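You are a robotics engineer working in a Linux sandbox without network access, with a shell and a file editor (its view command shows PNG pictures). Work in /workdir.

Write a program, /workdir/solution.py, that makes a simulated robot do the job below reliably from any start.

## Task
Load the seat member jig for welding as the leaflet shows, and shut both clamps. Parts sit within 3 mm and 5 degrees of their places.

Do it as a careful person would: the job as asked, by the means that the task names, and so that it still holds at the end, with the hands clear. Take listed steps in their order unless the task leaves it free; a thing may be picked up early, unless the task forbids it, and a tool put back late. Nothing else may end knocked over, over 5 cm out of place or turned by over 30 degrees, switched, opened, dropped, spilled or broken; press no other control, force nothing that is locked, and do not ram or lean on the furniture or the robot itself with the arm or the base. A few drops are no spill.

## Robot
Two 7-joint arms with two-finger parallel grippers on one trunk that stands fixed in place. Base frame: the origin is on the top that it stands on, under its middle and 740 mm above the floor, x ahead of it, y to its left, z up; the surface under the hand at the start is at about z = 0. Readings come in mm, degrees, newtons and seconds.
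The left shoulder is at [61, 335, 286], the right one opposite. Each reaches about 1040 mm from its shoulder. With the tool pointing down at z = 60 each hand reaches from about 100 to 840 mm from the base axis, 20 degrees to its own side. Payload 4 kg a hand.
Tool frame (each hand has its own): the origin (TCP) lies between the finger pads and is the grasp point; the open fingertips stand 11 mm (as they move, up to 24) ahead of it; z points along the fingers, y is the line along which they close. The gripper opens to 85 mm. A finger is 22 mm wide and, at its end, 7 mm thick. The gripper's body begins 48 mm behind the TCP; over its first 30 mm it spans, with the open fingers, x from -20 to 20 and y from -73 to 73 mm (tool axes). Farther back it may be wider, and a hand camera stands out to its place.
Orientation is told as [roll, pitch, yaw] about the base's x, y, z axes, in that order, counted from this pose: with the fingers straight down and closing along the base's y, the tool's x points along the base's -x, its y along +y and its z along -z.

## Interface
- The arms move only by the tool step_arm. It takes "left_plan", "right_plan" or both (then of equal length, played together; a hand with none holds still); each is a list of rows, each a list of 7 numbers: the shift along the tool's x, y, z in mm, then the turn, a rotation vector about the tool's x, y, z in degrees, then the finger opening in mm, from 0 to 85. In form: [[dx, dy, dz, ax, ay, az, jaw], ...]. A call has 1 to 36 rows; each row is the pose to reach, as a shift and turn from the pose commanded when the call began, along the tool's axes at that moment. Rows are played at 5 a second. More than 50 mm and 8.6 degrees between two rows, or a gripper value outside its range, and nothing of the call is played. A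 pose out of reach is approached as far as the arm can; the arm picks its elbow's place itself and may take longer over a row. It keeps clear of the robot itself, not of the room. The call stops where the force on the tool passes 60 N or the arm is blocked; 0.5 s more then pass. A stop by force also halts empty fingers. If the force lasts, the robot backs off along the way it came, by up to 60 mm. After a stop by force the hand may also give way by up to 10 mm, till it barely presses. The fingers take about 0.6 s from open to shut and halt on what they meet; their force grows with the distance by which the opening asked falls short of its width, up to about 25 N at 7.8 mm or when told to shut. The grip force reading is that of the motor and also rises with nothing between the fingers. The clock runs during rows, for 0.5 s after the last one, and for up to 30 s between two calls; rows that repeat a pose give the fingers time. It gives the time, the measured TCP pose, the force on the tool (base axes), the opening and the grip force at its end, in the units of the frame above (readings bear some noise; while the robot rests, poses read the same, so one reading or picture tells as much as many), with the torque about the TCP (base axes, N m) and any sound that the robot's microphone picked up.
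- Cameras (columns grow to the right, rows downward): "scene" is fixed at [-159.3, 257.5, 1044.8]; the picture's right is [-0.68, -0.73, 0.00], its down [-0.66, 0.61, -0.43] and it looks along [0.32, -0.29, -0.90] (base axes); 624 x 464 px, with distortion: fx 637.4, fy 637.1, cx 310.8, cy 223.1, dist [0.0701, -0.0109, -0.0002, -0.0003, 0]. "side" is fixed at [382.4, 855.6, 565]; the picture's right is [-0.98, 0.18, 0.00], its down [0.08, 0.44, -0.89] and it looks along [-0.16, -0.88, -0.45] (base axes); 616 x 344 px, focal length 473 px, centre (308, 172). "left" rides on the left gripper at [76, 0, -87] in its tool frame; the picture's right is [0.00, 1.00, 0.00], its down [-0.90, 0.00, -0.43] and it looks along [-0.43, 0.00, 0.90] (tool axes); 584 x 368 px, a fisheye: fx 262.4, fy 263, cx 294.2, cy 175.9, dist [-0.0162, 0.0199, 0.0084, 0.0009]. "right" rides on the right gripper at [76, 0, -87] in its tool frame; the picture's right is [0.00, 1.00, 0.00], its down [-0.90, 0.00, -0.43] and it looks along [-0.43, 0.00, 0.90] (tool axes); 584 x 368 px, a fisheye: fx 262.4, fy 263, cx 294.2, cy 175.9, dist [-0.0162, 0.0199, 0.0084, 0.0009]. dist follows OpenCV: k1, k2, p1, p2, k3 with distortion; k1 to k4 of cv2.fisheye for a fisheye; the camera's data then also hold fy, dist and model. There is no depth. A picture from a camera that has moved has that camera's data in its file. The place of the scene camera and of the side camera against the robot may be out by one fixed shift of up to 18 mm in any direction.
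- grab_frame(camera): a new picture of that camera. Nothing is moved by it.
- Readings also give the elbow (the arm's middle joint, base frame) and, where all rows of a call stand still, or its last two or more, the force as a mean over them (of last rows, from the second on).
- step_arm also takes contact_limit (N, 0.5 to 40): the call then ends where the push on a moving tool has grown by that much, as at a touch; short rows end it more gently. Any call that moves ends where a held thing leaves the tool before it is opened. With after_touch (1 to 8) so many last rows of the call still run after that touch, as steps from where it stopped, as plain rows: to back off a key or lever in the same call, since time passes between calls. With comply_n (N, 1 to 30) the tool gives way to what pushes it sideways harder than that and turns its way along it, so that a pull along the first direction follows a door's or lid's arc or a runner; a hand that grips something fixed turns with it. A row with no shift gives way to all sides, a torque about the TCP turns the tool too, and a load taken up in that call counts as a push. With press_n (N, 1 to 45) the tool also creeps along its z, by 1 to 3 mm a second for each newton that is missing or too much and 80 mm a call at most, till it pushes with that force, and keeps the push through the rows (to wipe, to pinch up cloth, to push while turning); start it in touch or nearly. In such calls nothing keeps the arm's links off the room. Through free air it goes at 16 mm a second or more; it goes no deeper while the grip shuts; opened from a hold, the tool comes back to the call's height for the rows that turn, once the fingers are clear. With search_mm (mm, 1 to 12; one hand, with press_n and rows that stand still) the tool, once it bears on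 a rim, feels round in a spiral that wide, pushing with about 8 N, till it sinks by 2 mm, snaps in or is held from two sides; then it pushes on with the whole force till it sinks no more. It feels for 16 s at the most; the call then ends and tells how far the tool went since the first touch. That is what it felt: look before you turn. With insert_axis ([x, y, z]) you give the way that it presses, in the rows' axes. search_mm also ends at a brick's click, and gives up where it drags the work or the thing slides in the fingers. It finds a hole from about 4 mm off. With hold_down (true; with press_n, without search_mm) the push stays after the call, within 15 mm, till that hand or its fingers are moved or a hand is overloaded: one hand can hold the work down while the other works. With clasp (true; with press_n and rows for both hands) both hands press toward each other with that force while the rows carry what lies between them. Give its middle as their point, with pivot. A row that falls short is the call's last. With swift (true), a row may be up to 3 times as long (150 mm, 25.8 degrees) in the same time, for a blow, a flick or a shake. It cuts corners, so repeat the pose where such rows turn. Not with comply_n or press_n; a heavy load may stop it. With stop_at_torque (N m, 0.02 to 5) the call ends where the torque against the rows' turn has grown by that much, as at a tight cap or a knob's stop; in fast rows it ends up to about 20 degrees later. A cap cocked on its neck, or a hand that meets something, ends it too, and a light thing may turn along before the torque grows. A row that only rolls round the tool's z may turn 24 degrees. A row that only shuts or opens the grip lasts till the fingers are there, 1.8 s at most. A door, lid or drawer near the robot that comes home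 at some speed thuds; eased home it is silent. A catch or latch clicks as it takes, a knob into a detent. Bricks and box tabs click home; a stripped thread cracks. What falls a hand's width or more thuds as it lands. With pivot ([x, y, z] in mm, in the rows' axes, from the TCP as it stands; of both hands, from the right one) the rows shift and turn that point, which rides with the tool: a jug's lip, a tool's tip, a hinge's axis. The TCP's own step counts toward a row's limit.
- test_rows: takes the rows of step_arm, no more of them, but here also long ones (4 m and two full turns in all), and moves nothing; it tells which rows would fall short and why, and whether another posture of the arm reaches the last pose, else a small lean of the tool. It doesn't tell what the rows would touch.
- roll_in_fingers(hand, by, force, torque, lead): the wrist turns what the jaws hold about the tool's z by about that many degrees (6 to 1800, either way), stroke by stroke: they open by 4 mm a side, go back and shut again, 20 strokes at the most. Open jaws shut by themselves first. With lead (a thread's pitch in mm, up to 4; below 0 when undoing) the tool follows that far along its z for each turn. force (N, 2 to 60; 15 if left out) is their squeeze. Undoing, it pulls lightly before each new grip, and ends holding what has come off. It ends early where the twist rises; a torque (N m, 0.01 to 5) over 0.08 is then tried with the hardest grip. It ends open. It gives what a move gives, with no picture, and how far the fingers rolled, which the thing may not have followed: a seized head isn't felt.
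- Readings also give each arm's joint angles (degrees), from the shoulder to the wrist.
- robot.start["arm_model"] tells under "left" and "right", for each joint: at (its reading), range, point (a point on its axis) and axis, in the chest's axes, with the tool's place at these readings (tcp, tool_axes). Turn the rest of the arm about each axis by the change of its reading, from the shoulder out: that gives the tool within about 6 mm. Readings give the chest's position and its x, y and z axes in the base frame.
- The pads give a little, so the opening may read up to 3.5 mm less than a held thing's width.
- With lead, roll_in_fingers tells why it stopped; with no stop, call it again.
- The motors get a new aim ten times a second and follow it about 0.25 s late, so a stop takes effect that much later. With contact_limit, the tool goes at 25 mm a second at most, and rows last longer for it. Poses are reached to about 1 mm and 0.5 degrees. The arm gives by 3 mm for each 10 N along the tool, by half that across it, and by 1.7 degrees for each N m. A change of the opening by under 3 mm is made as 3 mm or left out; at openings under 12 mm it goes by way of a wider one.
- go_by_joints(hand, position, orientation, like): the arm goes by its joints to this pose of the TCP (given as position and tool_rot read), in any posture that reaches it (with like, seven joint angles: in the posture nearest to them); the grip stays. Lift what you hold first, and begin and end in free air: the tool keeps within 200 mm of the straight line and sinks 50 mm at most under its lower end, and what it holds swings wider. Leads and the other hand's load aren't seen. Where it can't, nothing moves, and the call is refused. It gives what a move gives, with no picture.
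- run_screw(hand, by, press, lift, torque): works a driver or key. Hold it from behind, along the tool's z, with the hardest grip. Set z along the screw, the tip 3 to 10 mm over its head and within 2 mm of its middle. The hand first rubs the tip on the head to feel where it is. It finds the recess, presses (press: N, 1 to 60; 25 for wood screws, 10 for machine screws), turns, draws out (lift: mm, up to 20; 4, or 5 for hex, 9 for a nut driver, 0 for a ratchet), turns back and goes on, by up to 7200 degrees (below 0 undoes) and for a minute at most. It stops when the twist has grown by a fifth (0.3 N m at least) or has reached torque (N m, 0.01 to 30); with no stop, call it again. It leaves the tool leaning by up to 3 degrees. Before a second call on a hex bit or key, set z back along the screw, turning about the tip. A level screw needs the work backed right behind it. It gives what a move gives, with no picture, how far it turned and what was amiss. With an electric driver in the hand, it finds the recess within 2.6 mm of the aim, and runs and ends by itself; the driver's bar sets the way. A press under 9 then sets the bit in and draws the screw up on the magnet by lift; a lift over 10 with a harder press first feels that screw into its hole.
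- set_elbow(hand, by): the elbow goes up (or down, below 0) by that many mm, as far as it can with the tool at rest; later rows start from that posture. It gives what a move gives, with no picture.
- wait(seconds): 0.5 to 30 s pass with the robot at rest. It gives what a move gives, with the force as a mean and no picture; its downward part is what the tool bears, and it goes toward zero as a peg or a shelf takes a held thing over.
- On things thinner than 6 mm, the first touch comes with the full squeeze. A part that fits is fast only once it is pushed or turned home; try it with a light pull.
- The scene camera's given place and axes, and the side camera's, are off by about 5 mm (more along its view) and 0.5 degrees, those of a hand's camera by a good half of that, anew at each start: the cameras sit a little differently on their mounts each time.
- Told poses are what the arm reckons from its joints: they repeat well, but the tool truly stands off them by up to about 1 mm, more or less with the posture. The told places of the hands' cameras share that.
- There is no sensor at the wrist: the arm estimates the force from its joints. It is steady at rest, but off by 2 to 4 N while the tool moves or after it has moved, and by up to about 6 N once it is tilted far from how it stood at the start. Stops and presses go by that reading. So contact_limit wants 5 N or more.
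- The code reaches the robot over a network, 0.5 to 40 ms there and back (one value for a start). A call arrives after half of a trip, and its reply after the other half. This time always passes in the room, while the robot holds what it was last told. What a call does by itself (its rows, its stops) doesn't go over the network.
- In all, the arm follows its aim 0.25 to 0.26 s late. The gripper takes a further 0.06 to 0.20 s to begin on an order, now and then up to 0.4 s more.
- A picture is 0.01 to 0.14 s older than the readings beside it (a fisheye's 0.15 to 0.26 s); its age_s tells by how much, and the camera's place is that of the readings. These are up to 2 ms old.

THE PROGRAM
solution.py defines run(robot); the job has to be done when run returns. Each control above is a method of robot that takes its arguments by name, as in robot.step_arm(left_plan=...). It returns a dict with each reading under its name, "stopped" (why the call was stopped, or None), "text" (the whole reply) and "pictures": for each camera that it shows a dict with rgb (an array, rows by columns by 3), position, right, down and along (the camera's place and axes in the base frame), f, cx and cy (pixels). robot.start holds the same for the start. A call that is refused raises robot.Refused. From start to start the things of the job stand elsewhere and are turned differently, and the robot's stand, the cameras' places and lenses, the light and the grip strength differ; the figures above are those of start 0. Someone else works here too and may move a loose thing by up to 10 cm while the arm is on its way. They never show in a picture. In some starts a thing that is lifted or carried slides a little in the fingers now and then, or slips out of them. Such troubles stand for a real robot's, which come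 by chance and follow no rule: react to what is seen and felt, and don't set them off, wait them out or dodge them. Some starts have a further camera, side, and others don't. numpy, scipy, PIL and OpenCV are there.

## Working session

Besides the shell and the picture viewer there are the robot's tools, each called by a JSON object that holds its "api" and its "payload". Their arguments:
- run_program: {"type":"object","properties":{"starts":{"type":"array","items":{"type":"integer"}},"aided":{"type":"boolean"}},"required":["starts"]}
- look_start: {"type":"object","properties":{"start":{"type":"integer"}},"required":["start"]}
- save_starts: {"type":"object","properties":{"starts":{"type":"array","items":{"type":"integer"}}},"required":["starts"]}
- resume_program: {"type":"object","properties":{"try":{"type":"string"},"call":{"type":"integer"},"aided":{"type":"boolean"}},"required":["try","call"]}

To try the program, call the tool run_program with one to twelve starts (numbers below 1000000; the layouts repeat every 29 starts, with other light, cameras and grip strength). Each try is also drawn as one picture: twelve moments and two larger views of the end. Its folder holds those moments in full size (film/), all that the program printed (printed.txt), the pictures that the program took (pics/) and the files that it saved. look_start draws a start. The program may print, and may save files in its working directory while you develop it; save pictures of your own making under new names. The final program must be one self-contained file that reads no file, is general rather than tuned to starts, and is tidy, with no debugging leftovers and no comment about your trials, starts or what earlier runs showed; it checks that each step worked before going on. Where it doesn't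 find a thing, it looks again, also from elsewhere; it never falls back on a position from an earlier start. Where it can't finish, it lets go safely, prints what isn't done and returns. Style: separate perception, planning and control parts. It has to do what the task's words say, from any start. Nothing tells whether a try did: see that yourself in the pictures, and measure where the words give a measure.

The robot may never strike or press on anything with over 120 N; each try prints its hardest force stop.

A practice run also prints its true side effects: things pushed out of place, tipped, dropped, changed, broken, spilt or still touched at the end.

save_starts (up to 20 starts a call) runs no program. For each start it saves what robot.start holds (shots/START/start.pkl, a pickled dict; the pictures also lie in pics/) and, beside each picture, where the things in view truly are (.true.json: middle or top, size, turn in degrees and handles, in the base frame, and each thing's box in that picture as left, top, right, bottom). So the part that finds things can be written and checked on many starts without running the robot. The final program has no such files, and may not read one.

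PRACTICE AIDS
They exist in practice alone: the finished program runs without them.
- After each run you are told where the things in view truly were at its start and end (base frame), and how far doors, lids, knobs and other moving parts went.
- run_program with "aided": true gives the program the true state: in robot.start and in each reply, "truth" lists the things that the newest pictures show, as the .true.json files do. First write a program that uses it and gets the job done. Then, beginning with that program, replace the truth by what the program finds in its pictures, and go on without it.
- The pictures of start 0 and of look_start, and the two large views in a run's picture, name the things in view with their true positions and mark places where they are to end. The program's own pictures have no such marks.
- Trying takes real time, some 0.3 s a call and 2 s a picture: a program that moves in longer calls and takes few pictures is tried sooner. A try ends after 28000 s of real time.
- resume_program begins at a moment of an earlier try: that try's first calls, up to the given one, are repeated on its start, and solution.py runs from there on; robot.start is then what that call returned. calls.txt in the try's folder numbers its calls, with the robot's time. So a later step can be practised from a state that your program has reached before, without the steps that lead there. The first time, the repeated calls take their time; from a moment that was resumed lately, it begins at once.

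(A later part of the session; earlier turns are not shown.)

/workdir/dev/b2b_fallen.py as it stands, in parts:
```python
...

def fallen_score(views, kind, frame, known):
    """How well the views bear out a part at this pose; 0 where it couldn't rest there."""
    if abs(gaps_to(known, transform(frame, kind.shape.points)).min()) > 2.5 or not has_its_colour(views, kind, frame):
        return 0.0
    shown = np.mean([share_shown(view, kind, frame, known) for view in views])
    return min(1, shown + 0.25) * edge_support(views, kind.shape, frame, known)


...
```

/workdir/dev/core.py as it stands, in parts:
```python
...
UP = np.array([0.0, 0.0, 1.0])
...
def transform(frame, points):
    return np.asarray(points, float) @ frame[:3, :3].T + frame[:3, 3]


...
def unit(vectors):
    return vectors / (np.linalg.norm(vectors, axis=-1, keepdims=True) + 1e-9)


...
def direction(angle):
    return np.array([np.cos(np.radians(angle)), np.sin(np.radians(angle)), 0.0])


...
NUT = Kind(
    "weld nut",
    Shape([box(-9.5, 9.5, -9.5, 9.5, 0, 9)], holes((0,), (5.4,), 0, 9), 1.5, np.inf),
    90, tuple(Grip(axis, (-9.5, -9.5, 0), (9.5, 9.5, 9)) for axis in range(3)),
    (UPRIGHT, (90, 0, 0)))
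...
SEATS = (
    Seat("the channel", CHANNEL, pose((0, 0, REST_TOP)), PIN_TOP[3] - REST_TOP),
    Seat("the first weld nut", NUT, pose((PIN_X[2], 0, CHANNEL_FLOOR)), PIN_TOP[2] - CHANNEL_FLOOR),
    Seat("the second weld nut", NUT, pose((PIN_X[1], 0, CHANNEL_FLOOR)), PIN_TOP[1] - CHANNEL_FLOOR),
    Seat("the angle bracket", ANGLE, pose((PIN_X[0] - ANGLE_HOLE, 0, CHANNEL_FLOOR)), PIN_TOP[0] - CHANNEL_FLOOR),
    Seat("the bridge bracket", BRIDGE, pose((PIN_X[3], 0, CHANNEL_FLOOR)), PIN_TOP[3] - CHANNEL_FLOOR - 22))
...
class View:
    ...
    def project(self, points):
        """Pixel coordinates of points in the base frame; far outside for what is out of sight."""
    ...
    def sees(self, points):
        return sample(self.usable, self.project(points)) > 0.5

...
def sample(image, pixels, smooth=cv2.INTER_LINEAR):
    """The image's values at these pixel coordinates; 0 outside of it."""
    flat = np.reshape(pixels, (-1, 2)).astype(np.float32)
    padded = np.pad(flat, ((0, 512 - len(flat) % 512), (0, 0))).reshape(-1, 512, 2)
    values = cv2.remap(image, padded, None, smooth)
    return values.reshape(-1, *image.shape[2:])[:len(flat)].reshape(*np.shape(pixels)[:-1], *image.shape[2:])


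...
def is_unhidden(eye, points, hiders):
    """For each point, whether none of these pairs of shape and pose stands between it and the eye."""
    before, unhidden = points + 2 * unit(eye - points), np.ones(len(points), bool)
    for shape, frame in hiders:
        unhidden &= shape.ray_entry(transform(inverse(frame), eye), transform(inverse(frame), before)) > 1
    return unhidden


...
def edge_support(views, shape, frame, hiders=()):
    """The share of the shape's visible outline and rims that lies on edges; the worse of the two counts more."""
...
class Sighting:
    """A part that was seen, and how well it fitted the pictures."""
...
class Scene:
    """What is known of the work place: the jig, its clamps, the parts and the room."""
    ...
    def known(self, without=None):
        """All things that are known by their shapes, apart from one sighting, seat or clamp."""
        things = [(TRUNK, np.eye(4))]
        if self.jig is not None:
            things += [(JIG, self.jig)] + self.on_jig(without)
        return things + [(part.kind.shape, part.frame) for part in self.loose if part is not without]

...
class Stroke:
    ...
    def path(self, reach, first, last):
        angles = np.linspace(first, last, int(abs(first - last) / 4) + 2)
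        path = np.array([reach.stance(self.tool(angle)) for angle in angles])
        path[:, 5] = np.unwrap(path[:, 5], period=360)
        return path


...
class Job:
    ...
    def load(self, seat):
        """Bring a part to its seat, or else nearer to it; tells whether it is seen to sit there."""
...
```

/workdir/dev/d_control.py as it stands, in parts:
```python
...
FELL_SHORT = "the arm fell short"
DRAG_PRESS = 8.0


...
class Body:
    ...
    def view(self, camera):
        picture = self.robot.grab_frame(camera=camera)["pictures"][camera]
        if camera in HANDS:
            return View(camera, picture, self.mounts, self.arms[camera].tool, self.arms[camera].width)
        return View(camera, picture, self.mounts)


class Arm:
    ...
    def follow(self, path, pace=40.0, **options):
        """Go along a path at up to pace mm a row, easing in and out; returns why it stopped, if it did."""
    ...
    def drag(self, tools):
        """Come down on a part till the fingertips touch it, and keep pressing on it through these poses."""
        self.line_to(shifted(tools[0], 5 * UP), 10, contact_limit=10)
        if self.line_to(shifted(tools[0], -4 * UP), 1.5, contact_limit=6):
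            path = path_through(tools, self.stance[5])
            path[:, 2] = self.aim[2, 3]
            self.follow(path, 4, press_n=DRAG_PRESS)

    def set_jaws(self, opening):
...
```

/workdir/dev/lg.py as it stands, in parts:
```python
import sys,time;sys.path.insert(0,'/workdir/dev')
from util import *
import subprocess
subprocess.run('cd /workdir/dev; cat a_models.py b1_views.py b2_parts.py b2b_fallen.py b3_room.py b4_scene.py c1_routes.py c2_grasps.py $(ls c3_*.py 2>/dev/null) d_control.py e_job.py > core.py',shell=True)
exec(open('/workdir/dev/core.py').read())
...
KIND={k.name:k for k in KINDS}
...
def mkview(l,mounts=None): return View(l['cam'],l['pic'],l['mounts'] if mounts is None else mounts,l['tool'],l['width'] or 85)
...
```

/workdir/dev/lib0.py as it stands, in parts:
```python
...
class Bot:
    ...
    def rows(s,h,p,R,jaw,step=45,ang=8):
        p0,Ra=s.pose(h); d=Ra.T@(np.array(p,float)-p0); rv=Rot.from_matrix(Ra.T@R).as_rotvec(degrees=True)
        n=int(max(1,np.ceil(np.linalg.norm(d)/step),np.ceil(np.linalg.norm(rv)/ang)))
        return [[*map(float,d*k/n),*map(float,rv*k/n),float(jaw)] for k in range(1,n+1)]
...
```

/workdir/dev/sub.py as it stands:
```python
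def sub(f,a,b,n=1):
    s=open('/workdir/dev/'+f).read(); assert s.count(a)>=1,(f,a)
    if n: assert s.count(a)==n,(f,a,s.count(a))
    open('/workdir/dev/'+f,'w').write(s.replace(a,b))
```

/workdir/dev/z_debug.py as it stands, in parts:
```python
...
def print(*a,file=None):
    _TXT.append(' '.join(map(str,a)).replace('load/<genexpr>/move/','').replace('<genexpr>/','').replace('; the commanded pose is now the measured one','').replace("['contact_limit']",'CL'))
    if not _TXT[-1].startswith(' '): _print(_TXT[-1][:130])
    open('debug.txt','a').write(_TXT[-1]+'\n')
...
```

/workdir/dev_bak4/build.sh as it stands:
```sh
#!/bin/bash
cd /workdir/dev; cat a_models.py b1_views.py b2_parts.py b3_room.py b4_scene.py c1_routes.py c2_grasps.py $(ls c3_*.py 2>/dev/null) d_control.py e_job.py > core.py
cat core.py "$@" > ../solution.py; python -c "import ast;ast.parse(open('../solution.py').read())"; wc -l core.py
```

View /workdir/pics/a.png

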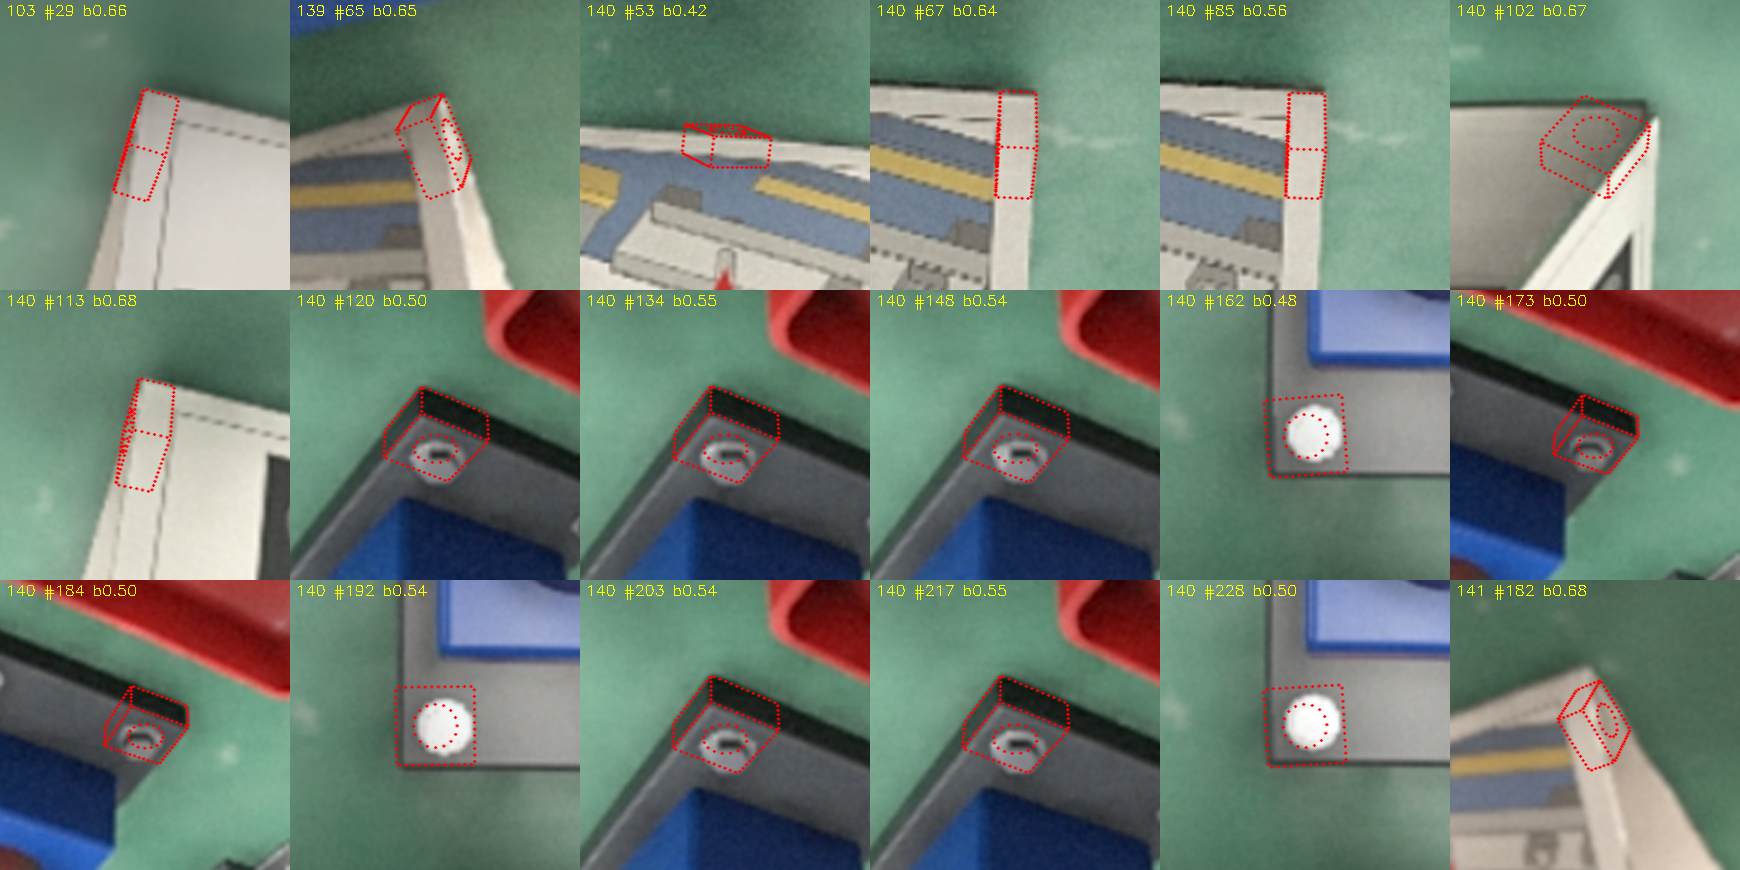

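```bash
cd /workdir; grep -h "nudge way\|ended\|^drag.*True\|/drag/\|confirm_find\|didn't\|gripped" runs/034_start138/debug.txt runs/034_start139/debug.txt | cut -c1-250 | sed 's#do/_ld/load/##; s#stopped in row##'; sed -n '/def is_unhidden/,/^def /p' dev/b1_views.py
```

```text
  #13 gripped channel [-0.  -0.   0.1 -0.   0.   0. ] true-est [-0.7  1.1 -0.1] tilt 0 support 0.89
  #18 gripped weld nut [-0.   0.4  0.  -0.  -0.   0. ] true-est [-0.3 -0.5  0.4] tilt 0 support 0.83
  #[24, 25, 26] confirm_find ('weld ', 0, [-65.0, -10.0, 43.0], 0.78)
  nudge way [(-65.2, -9.9, 71.7, 23), (-65.9, 0.1, 71.7, 45)]
  t=266 drag/_sh/nudge/act2/drag/line_to/_pl left CL [395.7 359.6  76.1] [-0.1 -0.2 68.5] F [ 0.3 -2.3 -0.9] w 0.0 
  t=268 drag/_sh/nudge/act2/drag/line_to/_pl left CL [396.5 359.9  71.9] [ 0.   0.1 68.5] F [ 0.9 -0.7  0.6] w 0.0  8 (left hand): the force on the tool changed by as much as was asked; the commanded pose now li
  t=271 drag/_sh/nudge/act2/drag/_pl left ['press_n'] [389.9 365.2  71.8] [-0.4  0.  90.5] F [ 2.2 -3.9  9.6] w 0.0 
  ended [-65.7  -1.6  71.8] 45
drag ('weld ', 0, [-65.0, -10.0, 43.0], 0.78) 23 True 1s
  #[34, 35, 36] confirm_find ('weld ', 0, [-66.0, -8.0, 43.0], 0.72)
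  nudge way [(-65.7, -8.4, 71.7, 10), (-65.8, 0.0, 71.7, 29)]
  t=406 drag/_sh/nudge/act2/drag/line_to/_pl left CL [394.8 360.4  76.7] [ 0.   0.2 55.6] F [ 0.8 -0.8  0.7] w 0.0 
  t=408 drag/_sh/nudge/act2/drag/line_to/_pl left CL [394.7 360.4  71.9] [ 0.   0.2 55.6] F [ 1.5 -0.5  1.2] w 0.0  7 (left hand): the force on the tool changed by as much as was asked; the commanded pose now li
  t=410 drag/_sh/nudge/act2/drag/_pl left ['press_n'] [389.9 365.1  71.8] [-0.4 -0.3 74.8] F [ 2.4 -2.5  6.9] w 0.0 
  ended [-65.7  -1.7  71.8] 29
drag ('weld ', 0, [-66.0, -8.0, 43.0], 0.72) 26 True 1s
  #[44, 45, 46] confirm_find ('weld ', 0, [-66.0, -7.0, 43.0], 0.73)
  nudge way [(-65.9, -6.9, 71.7, -14), (-65.8, 0.2, 71.7, 0)]
  t=541 drag/_sh/nudge/act2/drag/line_to/_pl left CL [393.7 361.2  77. ] [-0.2  0.3 30.8] F [ 0.4 -2.4  1.7] w 0.0 
  t=543 drag/_sh/nudge/act2/drag/line_to/_pl left CL [393.6 362.   71.9] [-0.2  0.3 30.8] F [-0.1 -0.9  0.9] w 0.0  7 (left hand): the force on the tool changed by as much as was asked; the commanded pose now li
  t=546 drag/_sh/nudge/act2/drag/_pl left ['press_n'] [390.  363.5  71.7] [-0.1 -0.3 44.9] F [ 2.3 -5.2  6.7] w 0.0 
  ended [-66.8  -2.9  71.7] 0
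drag ('weld ', 0, [-66.0, -7.0, 43.0], 0.73) 30 True 1s
  #[51, 52, 53] confirm_find REJECTED
  #[57, 58, 59] confirm_find ('weld ', 0, [-67.0, -6.0, 43.0], 0.76)
  #61 gripped weld nut NONE true-est [ 0.4 -0.1  0.1] tilt 0 support 0.34
the fingers didn't get hold of the weld nut
  #[67, 68, 69] confirm_find ('weld ', 0, [-67.0, -7.0, 43.0], 0.76)
  #71 gripped weld nut [ 0.5  1.2  0.  -0.   0.  -8.9] true-est [ 1.5 -0.2  1.1] tilt 1 support 0.39
  #[75, 76, 77] confirm_find ('weld ', 0, [-59.0, -142.0, 4.0], 0.81)
  #79 gripped weld nut [-0.   0.8  0.1  0.  -0.  -0. ] true-est [0.6 1.  0.4] tilt 0 support 0.74
  #84 gripped weld nut [-0.  -0.2  0.  -0.   0.   0. ] true-est [-0.1 -0.5  0.8] tilt 0 support 0.82
  #[93, 94, 95] confirm_find ('weld ', 0, [-17.0, -13.0, 43.0], 0.69)
  nudge way [(-21.3, -12.8, 71.7, 175), (-21.3, -16.2, 71.7, -179), (-67.7, -16.4, 71.7, -179), (-66.6, 2.4, 71.7, 135)]
  t=1071 drag/_sh/nudge/act2/drag/line_to/_pl left CL [429.3 389.1  76.7] [   0.2    0.  -139.5] F [-0.3  0.8  1.6] w 0.0 
  t=1073 drag/_sh/nudge/act2/drag/line_to/_pl left CL [429.2 388.7  71.7] [   0.2    0.  -139.5] F [-1.4  0.3  0.9] w 0.0  8 (left hand): the force on the tool changed by as much as was asked; the commanded pose now li
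  t=1081 drag/_sh/nudge/act2/drag/_pl left ['press_n'] [389.7 366.7  71.7] [  -0.4    0.6 -178.5] F [ 2.9 -2.1  7.9] w 0.0 
  t=1082 drag/_sh/nudge/act2/drag/_pl left ['press_n'] [389.5 367.2  71.7] [  -0.2    0.1 -179.5] F [ 2.8 -2.9  8.2] w 0.0 
  ended [-64.5   0.1  71.7] 135
drag ('weld ', 0, [-17.0, -13.0, 43.0], 0.69) -5 True 7s
  #[106, 107, 108] confirm_find ('weld ', 0, [-55.0, -13.0, 43.0], 0.76)
  nudge way [(-54.7, -13.2, 71.7, -156), (-63.0, 0.1, 71.7, 164)]
  t=1268 drag/_sh/nudge/act2/drag/line_to/_pl left CL [405.7 364.2  76.4] [  -0.2   -0.2 -112. ] F [ 0.8 -1.3  1. ] w 0.0 
  t=1271 drag/_sh/nudge/act2/drag/line_to/_pl left CL [406.1 364.4  72.1] [  -0.2   -0.2 -112. ] F [0.8 0.1 0.2] w 0.0  8 (left hand): the force on the tool changed by as much as was asked; the commanded pose now li
  t=1275 drag/_sh/nudge/act2/drag/_pl left ['press_n'] [394.1 368.8  71.8] [   0.1    0.8 -150.4] F [ 4.8 -0.7  6.9] w 0.0 
  ended [-60.1  -2.1  71.8] 164
drag ('weld ', 0, [-55.0, -13.0, 43.0], 0.76) -6 True 2s
  #[119, 120, 121] confirm_find ('weld ', 0, [-53.0, -5.0, 43.0], 0.71)
  nudge way [(-53.5, -4.8, 71.7, -151), (-63.3, -0.0, 71.7, 179)]
  t=1462 drag/_sh/nudge/act2/drag/line_to/_pl left CL [400.3 372.2  76.4] [   0.    -0.2 -106.4] F [ 0.5 -1.2  0.1] w 0.0 
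  t=1464 drag/_sh/nudge/act2/drag/line_to/_pl left CL [401.1 372.2  71.7] [   0.1   -0.1 -106.4] F [-0.4  0.   1.5] w 0.0  8 (left hand): the force on the tool changed by as much as was asked; the commanded pose now li
  t=1468 drag/_sh/nudge/act2/drag/_pl left ['press_n'] [393.8 368.7  71.7] [   0.     0.7 -135.4] F [4.1 2.4 8.9] w 0.0 
  ended [-60.4  -1.9  71.7] 179
drag ('weld ', 0, [-53.0, -5.0, 43.0], 0.71) -17 True 2s
  #[129, 130, 131] confirm_find REJECTED
  #[135, 136, 137] confirm_find ('weld ', 0, [-56.0, -3.0, 43.0], 0.75)
  nudge way [(-55.9, -3.6, 71.7, -140), (-62.9, -0.3, 71.7, -165)]
  t=1636 drag/_sh/nudge/act2/drag/line_to/_pl left CL [397.6 371.1  76.3] [  0.   -0.2 -95.2] F [ 0.2 -0.3 -0.3] w 0.0 
  t=1638 drag/_sh/nudge/act2/drag/line_to/_pl left CL [398.3 370.6  71.8] [  0.1  -0.2 -95.3] F [ 0.9 -0.9 -0.1] w 0.0  7 (left hand): the force on the tool changed by as much as was asked; the commanded pose now li
  t=1642 drag/_sh/nudge/act2/drag/_pl left ['press_n'] [393.5 368.4  71.9] [   0.2    0.1 -120.2] F [ 4.8 -1.1  6.2] w 0.0 
  ended [-60.9  -1.9  71.9] -165
drag ('weld ', 0, [-56.0, -3.0, 43.0], 0.75) -20 True 1s
  #[145, 146, 147] confirm_find REJECTED
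  #[148, 149, 150] confirm_find REJECTED
  #[154, 155, 156] confirm_find ('weld ', 0, [-61.0, -1.0, 43.0], 0.78)
  #158 gripped weld nut [ 0.  -0.2  0.  -0.   0.  -0. ] true-est [-0.7  0.   0.2] tilt 0 support 0.69
  #13 gripped channel [-0.1 -0.4  0.1  0.  -0.  -0.1] true-est [ 0.1  0.5 -0. ] tilt 0 support 0.83
  #18 gripped weld nut [-0.3  0.1  0.   0.   0.  -0. ] true-est [0.8 0.4 0.5] tilt 0 support 0.78
  #[21, 22, 23] confirm_find ('weld ', 0, [-156.0, -132.0, 5.0], 0.77)
  #25 gripped weld nut [ 0.1  0.2  0.   0.   0.  -0. ] true-est [ 1.  -0.6  0.5] tilt 0 support 0.73
  #[37, 38, 39] confirm_find ('weld ', 0, [-15.0, -7.0, 43.0], 0.71)
  #41 gripped weld nut [ 0.1 -0.1 -0.   0.  -0.   0. ] true-est [ 0.2 -0.1 -0.1] tilt 0 support 0.6
  #46 gripped weld nut [-0.  -0.1  0.   0.   0.  -0. ] true-est [-0.  -0.   0.3] tilt 0 support 0.61
  #[55, 56, 57] confirm_find ('weld ', 0, [-20.0, 6.0, 43.0], 0.72)
  #59 gripped weld nut [0. 0. 0. 0. 0. 0.] true-est [-8.3  7.1 -0.1] tilt 0 support 0.61
the fingers didn't get hold of the weld nut
  #[65, 66, 67] confirm_find ('weld ', 94, [-88.0, 103.0, 12.0], 0.51)
  #69 gripped weld nut [0. 0. 0. 0. 0. 0.] true-est [108.3 -14.2  30.9] tilt 0 support 0.61
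the fingers didn't get hold of the weld nut
  #[80, 81, 82] confirm_find REJECTED
  #[87, 88, 89] confirm_find ('weld ', 0, [-21.0, 16.0, 43.0], 0.67)
  nudge way [(-21.1, 16.6, 71.7, -173), (-21.1, 16.2, 71.7, 179), (-63.0, 16.3, 71.7, 179), (-63.1, 0.3, 71.7, 134)]
  t=776 drag/_sh/nudge/act2/drag/line_to/_pl left CL [409.  410.1  76.6] [   0.    -0.3 -128.8] F [-0.1  1.   1.1] w 0.0 
  t=778 drag/_sh/nudge/act2/drag/line_to/_pl left CL [408.8 410.1  71.7] [   0.    -0.3 -128.8] F [-1.1  0.9  1.2] w 0.0  7 (left hand): the force on the tool changed by as much as was asked; the commanded pose now li
  t=786 drag/_sh/nudge/act2/drag/_pl left ['press_n'] [390.6 370.1  71.7] [  -0.2    0.4 -178.7] F [-1.8  3.7  7. ] w 0.0 
  t=787 drag/_sh/nudge/act2/drag/_pl left ['press_n'] [391.  369.7  71.7] [ -0.5   0.4 179.9] F [-2.8  5.1  7.6] w 0.0 
  ended [-61.9   0.6  71.7] 135
drag ('weld ', 0, [-21.0, 16.0, 43.0], 0.67) 7 True 6s
  #[97, 98, 99] confirm_find REJECTED
  #[103, 104, 105] confirm_find ('weld ', 0, [-53.0, -0.0, 43.0], 0.74)
  nudge way [(-52.6, -0.3, 71.7, -83), (-62.8, 0.0, 71.7, -105)]
  t=1006 drag/_sh/nudge/act2/drag/line_to/_pl left CL [397.7 375.8  76.4] [ -0.1  -0.1 -38.2] F [-0.7  0.9  0.4] w 0.0 
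  t=1008 drag/_sh/nudge/act2/drag/line_to/_pl left CL [398.7 375.5  72. ] [ -0.1  -0.1 -38.3] F [-1.   0.8  0.7] w 0.0  7 (left hand): the force on the tool changed by as much as was asked; the commanded pose now li
  t=1011 drag/_sh/nudge/act2/drag/_pl left ['press_n'] [393.7 370.5  71.6] [  0.5   0.1 -60.1] F [3.4 3.2 8.5] w 0.0 
  ended [-59.4  -0.7  71.6] -104
drag ('weld ', 0, [-53.0, -0.0, 43.0], 0.74) -23 True 1s
  #[116, 117, 118] confirm_find ('weld ', 0, [-53.0, -1.0, 43.0], 0.69)
  nudge way [(-52.8, -0.4, 71.7, 94), (-63.1, 0.3, 71.7, 75)]
  t=1192 drag/_sh/nudge/act2/drag/line_to/_pl left CL [397.8 375.5  76.5] [  0.1  -0.2 139. ] F [-0.1  1.   1.6] w 0.0 
  t=1194 drag/_sh/nudge/act2/drag/line_to/_pl left CL [398.4 375.5  71.9] [  0.1  -0.1 139. ] F [-0.3  0.7  0.9] w 0.0  8 (left hand): the force on the tool changed by as much as was asked; the commanded pose now li
  t=1198 drag/_sh/nudge/act2/drag/_pl left ['press_n'] [392.6 370.3  71.8] [ -0.6   0.3 120.1] F [0.3 3.4 8.8] w 0.0 
  ended [-60.3  -0.1  71.8] 75
drag ('weld ', 0, [-53.0, -1.0, 43.0], 0.69) -26 True 1s
  #[126, 127, 128] confirm_find REJECTED
  #[129, 130, 131] confirm_find REJECTED
  #[135, 136, 137] confirm_find ('weld ', 0, [-55.0, -1.0, 43.0], 0.64)
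  nudge way [(-54.9, -0.9, 71.7, -60), (-63.0, -0.3, 71.7, -75)]
  t=1408 drag/_sh/nudge/act2/drag/line_to/_pl left CL [396.5 373.6  76.9] [  0.   -0.1 -15.9] F [-1.2  0.7  0.5] w 0.0 
  t=1410 drag/_sh/nudge/act2/drag/line_to/_pl left CL [396.6 374.   71.9] [  0.   -0.1 -15.9] F [-1.5 -0.1  1.9] w 0.0  7 (left hand): the force on the tool changed by as much as was asked; the commanded pose now li
  t=1413 drag/_sh/nudge/act2/drag/_pl left ['press_n'] [394.6 368.7  71.8] [  0.5   0.  -29.9] F [1.8 1.8 6.4] w 0.0 
  ended [-60.1  -2.6  71.8] -74
drag ('weld ', 0, [-55.0, -1.0, 43.0], 0.64) -31 True 1s
  #[148, 149, 150] confirm_find ('weld ', 0, [-57.0, -3.0, 43.0], 0.69)
  nudge way [(-56.4, -2.6, 71.7, -96), (-62.9, -0.1, 71.7, -104)]
  t=1566 drag/_sh/nudge/act2/drag/line_to/_pl left CL [396.6 371.5  76.4] [  0.    0.  -51.5] F [-0.6  1.2  0.1] w 0.0 
  t=1568 drag/_sh/nudge/act2/drag/line_to/_pl left CL [397.3 371.4  72. ] [  0.   -0.1 -51.5] F [-1.   0.7  0. ] w 0.0  8 (left hand): the force on the tool changed by as much as was asked; the commanded pose now li
  t=1570 drag/_sh/nudge/act2/drag/_pl left ['press_n'] [393.8 369.7  71.9] [  0.4  -0.1 -59.3] F [ 1.5  2.2 10.2] w 0.0 
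  ended [-59.9  -1.3  71.9] -104
drag ('weld ', 0, [-57.0, -3.0, 43.0], 0.69) -37 True 1s
  #[161, 162, 163] confirm_find ('weld ', 0, [-59.0, -1.0, 43.0], 0.68)
  #165 gripped weld nut [ 0.   0.4  0.  -0.   0.  -0. ] true-est [-0.2  0.3 -0.3] tilt 0 support 0.58
def is_unhidden(eye, points, hiders):
    """For each point, whether none of these pairs of shape and pose stands between it and the eye."""
    before, unhidden = points + 2 * unit(eye - points), np.ones(len(points), bool)
    for shape, frame in hiders:
        unhidden &= shape.ray_entry(transform(inverse(frame), eye), transform(inverse(frame), before)) > 1
    return unhidden


def find_edges(view, shape, frame, reach, hiders=()):
```

```bash
cd /workdir; cat > /tmp/ed.py <<'E'
import sys,re;sys.path.insert(0,'/workdir/dev')
from sub import sub
sub('b2b_fallen.py','''def fallen_score(views, kind, frame, known):
    """How well the views bear out a part at this pose; 0 where it couldn't rest there."""
''','''def share_cluttered(views, kind, frame, known):
    """The share of a ring on the table round a part where the views show things that aren't known."""
    foot = transform(frame, kind.shape.middle) * (1, 1, 0) + 0.5 * UP
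    ring = np.array([foot + (kind.shape.radius + 12) * direction(angle) for angle in range(0, 360, 10)])
    return np.mean([(sample(view.bare, view.project(ring)) < 0.5) & view.sees(ring)
                    & is_unhidden(view.eye, ring, known + [(kind.shape, frame)]) for view in views])


def fallen_score(views, kind, frame, known):
    """How well the views bear out a part at this pose; 0 where it couldn't rest there.

    A nut loses where it doesn't lie by itself, as the corner of a bigger thing can look like one.
    """
''')
sub('b2b_fallen.py','''    return min(1, shown + 0.25) * edge_support(views, kind.shape, frame, known)
''','''    clutter = max(0.0, share_cluttered(views, kind, frame, known) - 0.1) if kind is NUT else 0.0
    return min(1, shown + 0.25) * edge_support(views, kind.shape, frame, known) - 0.7 * clutter
''')
sub('d_control.py','''        """Come down on a part till the fingertips touch it, and keep pressing on it through these poses."""
''','''        """Come down on a part, and keep pressing on it through these poses; a little farther, as the fingers give."""
''')
sub('d_control.py','''            path[:, 2] = self.aim[2, 3]
            self.follow(path, 4, press_n=DRAG_PRESS)
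''','''            path[:, 2], last_leg = self.aim[2, 3], path[-1] - path[-2]
            path[-1] += (*5.5 * unit(last_leg[:2]), 0, 0, 0, np.clip(last_leg[5], -12, 12))
            self.follow(path, 4, press_n=8)
''')
sub('d_control.py','DRAG_PRESS = 8.0\n','')
E
python /tmp/ed.py; cd dev; cat > t72.py <<'E'
from lg import *
O=pickle.load(open('/workdir/data/finds.pkl','rb'));rows=[]
for o in O:
    if o['kind']!='weld nut': continue
    for l in o['L']: l['pic']['rgb']=cv2.imdecode(l['pic']['rgb'],1)
    l=o['L'][-1];sc=Scene();sc.jig=l['jig'];sc.clamps=l['clamps'];sc.loose=[Sighting(KIND[k],f,1) for k,f in l['loose']]
    sc.seated={st:Sighting(st.kind,l['seated'][st.name],1) for st in SEATS if st.name in l['seated']}
    V=[mkview(x) for x in o['L']];K=KIND[o['kind']]
    c=share_cluttered(V,K,o['frame'],sc.known());rows.append((o['score']-.7*max(0,c-.1),c,o))
    for x in o['L']: x['pic']['rgb']=None
for s,c,o in sorted(rows,key=lambda r:r[0]):
    if s<.63 or c>.12: print(f"{s:.2f} clutter {c:.2f}",'FALSE' if 12<o['err']<900 else '?' if o['err']>900 else '     ',o['run'],o['ns'][0],o['desc'])
E
timeout 560 python t72.py
```

```text
0.20 clutter 0.56 FALSE 034_start140 53 ('weld ', 70, [-176.0, 121.0, 14.0], 0.53)
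0.24 clutter 0.51 FALSE 034_start140 184 ('weld ', 0, [-595.0, -108.0, 6.0], 0.53)
0.25 clutter 0.51 FALSE 034_start140 228 ('weld ', 0, [-595.0, -108.0, 7.0], 0.54)
0.26 clutter 0.52 FALSE 034_start140 162 ('weld ', 0, [-595.0, -108.0, 6.0], 0.55)
0.27 clutter 0.47 FALSE 034_start140 192 ('weld ', 0, [-596.0, -108.0, 5.0], 0.53)
0.27 clutter 0.50 FALSE 034_start140 173 ('weld ', 0, [-596.0, -108.0, 6.0], 0.55)
0.30 clutter 0.43 FALSE 034_start140 85 ('weld ', 90, [-232.0, 143.0, 11.0], 0.53)
0.31 clutter 0.53 FALSE 034_start140 120 ('weld ', 2, [-594.0, -52.0, 7.0], 0.61)
0.32 clutter 0.49 FALSE 034_start140 148 ('weld ', 0, [-595.0, -52.0, 7.0], 0.59)
0.32 clutter 0.34 FALSE 034_start140 67 ('weld ', 90, [-232.0, 141.0, 11.0], 0.49)
0.33 clutter 0.48 FALSE 034_start140 203 ('weld ', 0, [-595.0, -53.0, 7.0], 0.6)
0.33 clutter 0.35 FALSE 034_start139 65 ('weld ', 94, [-88.0, 103.0, 12.0], 0.51)
0.34 clutter 0.48 FALSE 034_start140 217 ('weld ', 0, [-594.0, -53.0, 7.0], 0.61)
0.35 clutter 0.31 FALSE 034_start140 102 ('weld ', 90, [-434.0, 98.0, 13.0], 0.49)
0.35 clutter 0.33 FALSE 034_start141 182 ('weld ', 96, [-149.0, 142.0, 14.0], 0.51)
0.36 clutter 0.47 FALSE 034_start140 134 ('weld ', 0, [-594.0, -52.0, 7.0], 0.62)
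0.37 clutter 0.33 FALSE 034_start140 113 ('weld ', 89, [-433.0, 93.0, 13.0], 0.53)
0.37 clutter 0.33 FALSE 034_start141 195 ('weld ', 90, [-139.0, 164.0, 9.0], 0.53)
0.37 clutter 0.31 FALSE 020_start103 29 ('weld ', 83, [108.0, 124.0, 12.0], 0.52)
0.39 clutter 0.27 FALSE 034_start141 203 ('weld ', 90, [-139.0, 158.0, 12.0], 0.51)
0.59 clutter 0.10 ? 017_start0 45 ('weld ', 0, [-157.0, -89.0, 5.0], 0.59)
0.60 clutter 0.00       027_start107 75 ('weld ', 0, [-51.0, -14.0, 43.0], 0.6)
0.61 clutter 0.00       034_start141 34 ('weld ', 90, [-46.0, 9.0, 48.0], 0.61)
0.62 clutter 0.04       033_start130 60 ('weld ', 90, [-316.0, -219.0, 10.0], 0.62)
0.75 clutter 0.19       029_start121 21 ('weld ', 0, [-131.0, -91.0, 5.0], 0.81)
0.78 clutter 0.15       029_start124 47 ('weld ', 0, [-259.0, -28.0, 5.0], 0.81)
0.79 clutter 0.14       026_start104 24 ('weld ', 0, [-54.0, -58.0, 20.0], 0.82)
```

```bash
cd /workdir; cp -r dev dev_bak13; cat dev/build.sh; ls dev; wc -l dev/[a-e]*.py
```

```text
#!/bin/bash
cd /workdir/dev; cat a_models.py b1_views.py b2_parts.py b2b_fallen.py b3_room.py b4_scene.py c1_routes.py c2_grasps.py $(ls c3_*.py 2>/dev/null) d_control.py e_job.py > core.py
cat core.py "$@" > ../solution.py; python -c "import ast;ast.parse(open('../solution.py').read())"; wc -l core.py
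a_models.py
b1_views.py
b2_parts.py
b2b_fallen.py
b3_room.py
b4_scene.py
build.sh
c1_routes.py
c2_grasps.py
c3_clamps.py
cases.py
core.py
crop.py
d_control.py
e1.py
e2.py
e3.py
e4.py
e5.py
e6.py
e7.py
e_job.py
e_survey.py
fitcore.py
jigpar.pkl
jigpar2.pkl
lg.py
lib0.py
m1.py
m2.py
show.sh
sub.py
t1.py
t10.py
t11.py
t12.py
t13.py
t14.py
t15.py
t16.py
t2.py
t20.py
t21.py
t22.py
t23.py
t24.py
t25.py
t26.py
t27.py
t28.py
t29.py
t3.py
t30.py
t31.py
t32.py
t33.py
t34.py
t35.py
t36.py
t37.py
t38.py
t39.py
t4.py
t40.py
t41.py
t42.py
t43.py
t44.py
t45.py
t46.py
t47.py
t48.py
t49.py
t5.py
t50.py
t51.py
t52.py
t53.py
t54.py
t55.py
t56.py
t57.py
t58.py
t6.py
t60.py
t61.py
t62.py
t63.py
t64.py
t65.py
t66.py
t67.py
t68.py
t69.py
t7.py
t70.py
t71.py
t72.py
t8.py
t9.py
util.py
z_am.py
z_debug.py
z_dropdata.py
z_inject.py
z_inject2.py
z_lies.py
z_probe.py
z_probe2.py
z_turn.py
   397 dev/a_models.py
   240 dev/b1_views.py
   233 dev/b2_parts.py
   139 dev/b2b_fallen.py
    41 dev/b3_room.py
   126 dev/b4_scene.py
   259 dev/c1_routes.py
   389 dev/c2_grasps.py
    44 dev/c3_clamps.py
    19 dev/cases.py
  2629 dev/core.py
    13 dev/crop.py
   201 dev/d_control.py
    14 dev/e1.py
    42 dev/e2.py
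    18 dev/e3.py
    14 dev/e4.py
   182 dev/e5.py
    26 dev/e6.py
    62 dev/e7.py
   560 dev/e_job.py
    53 dev/e_survey.py
  5701 total
```

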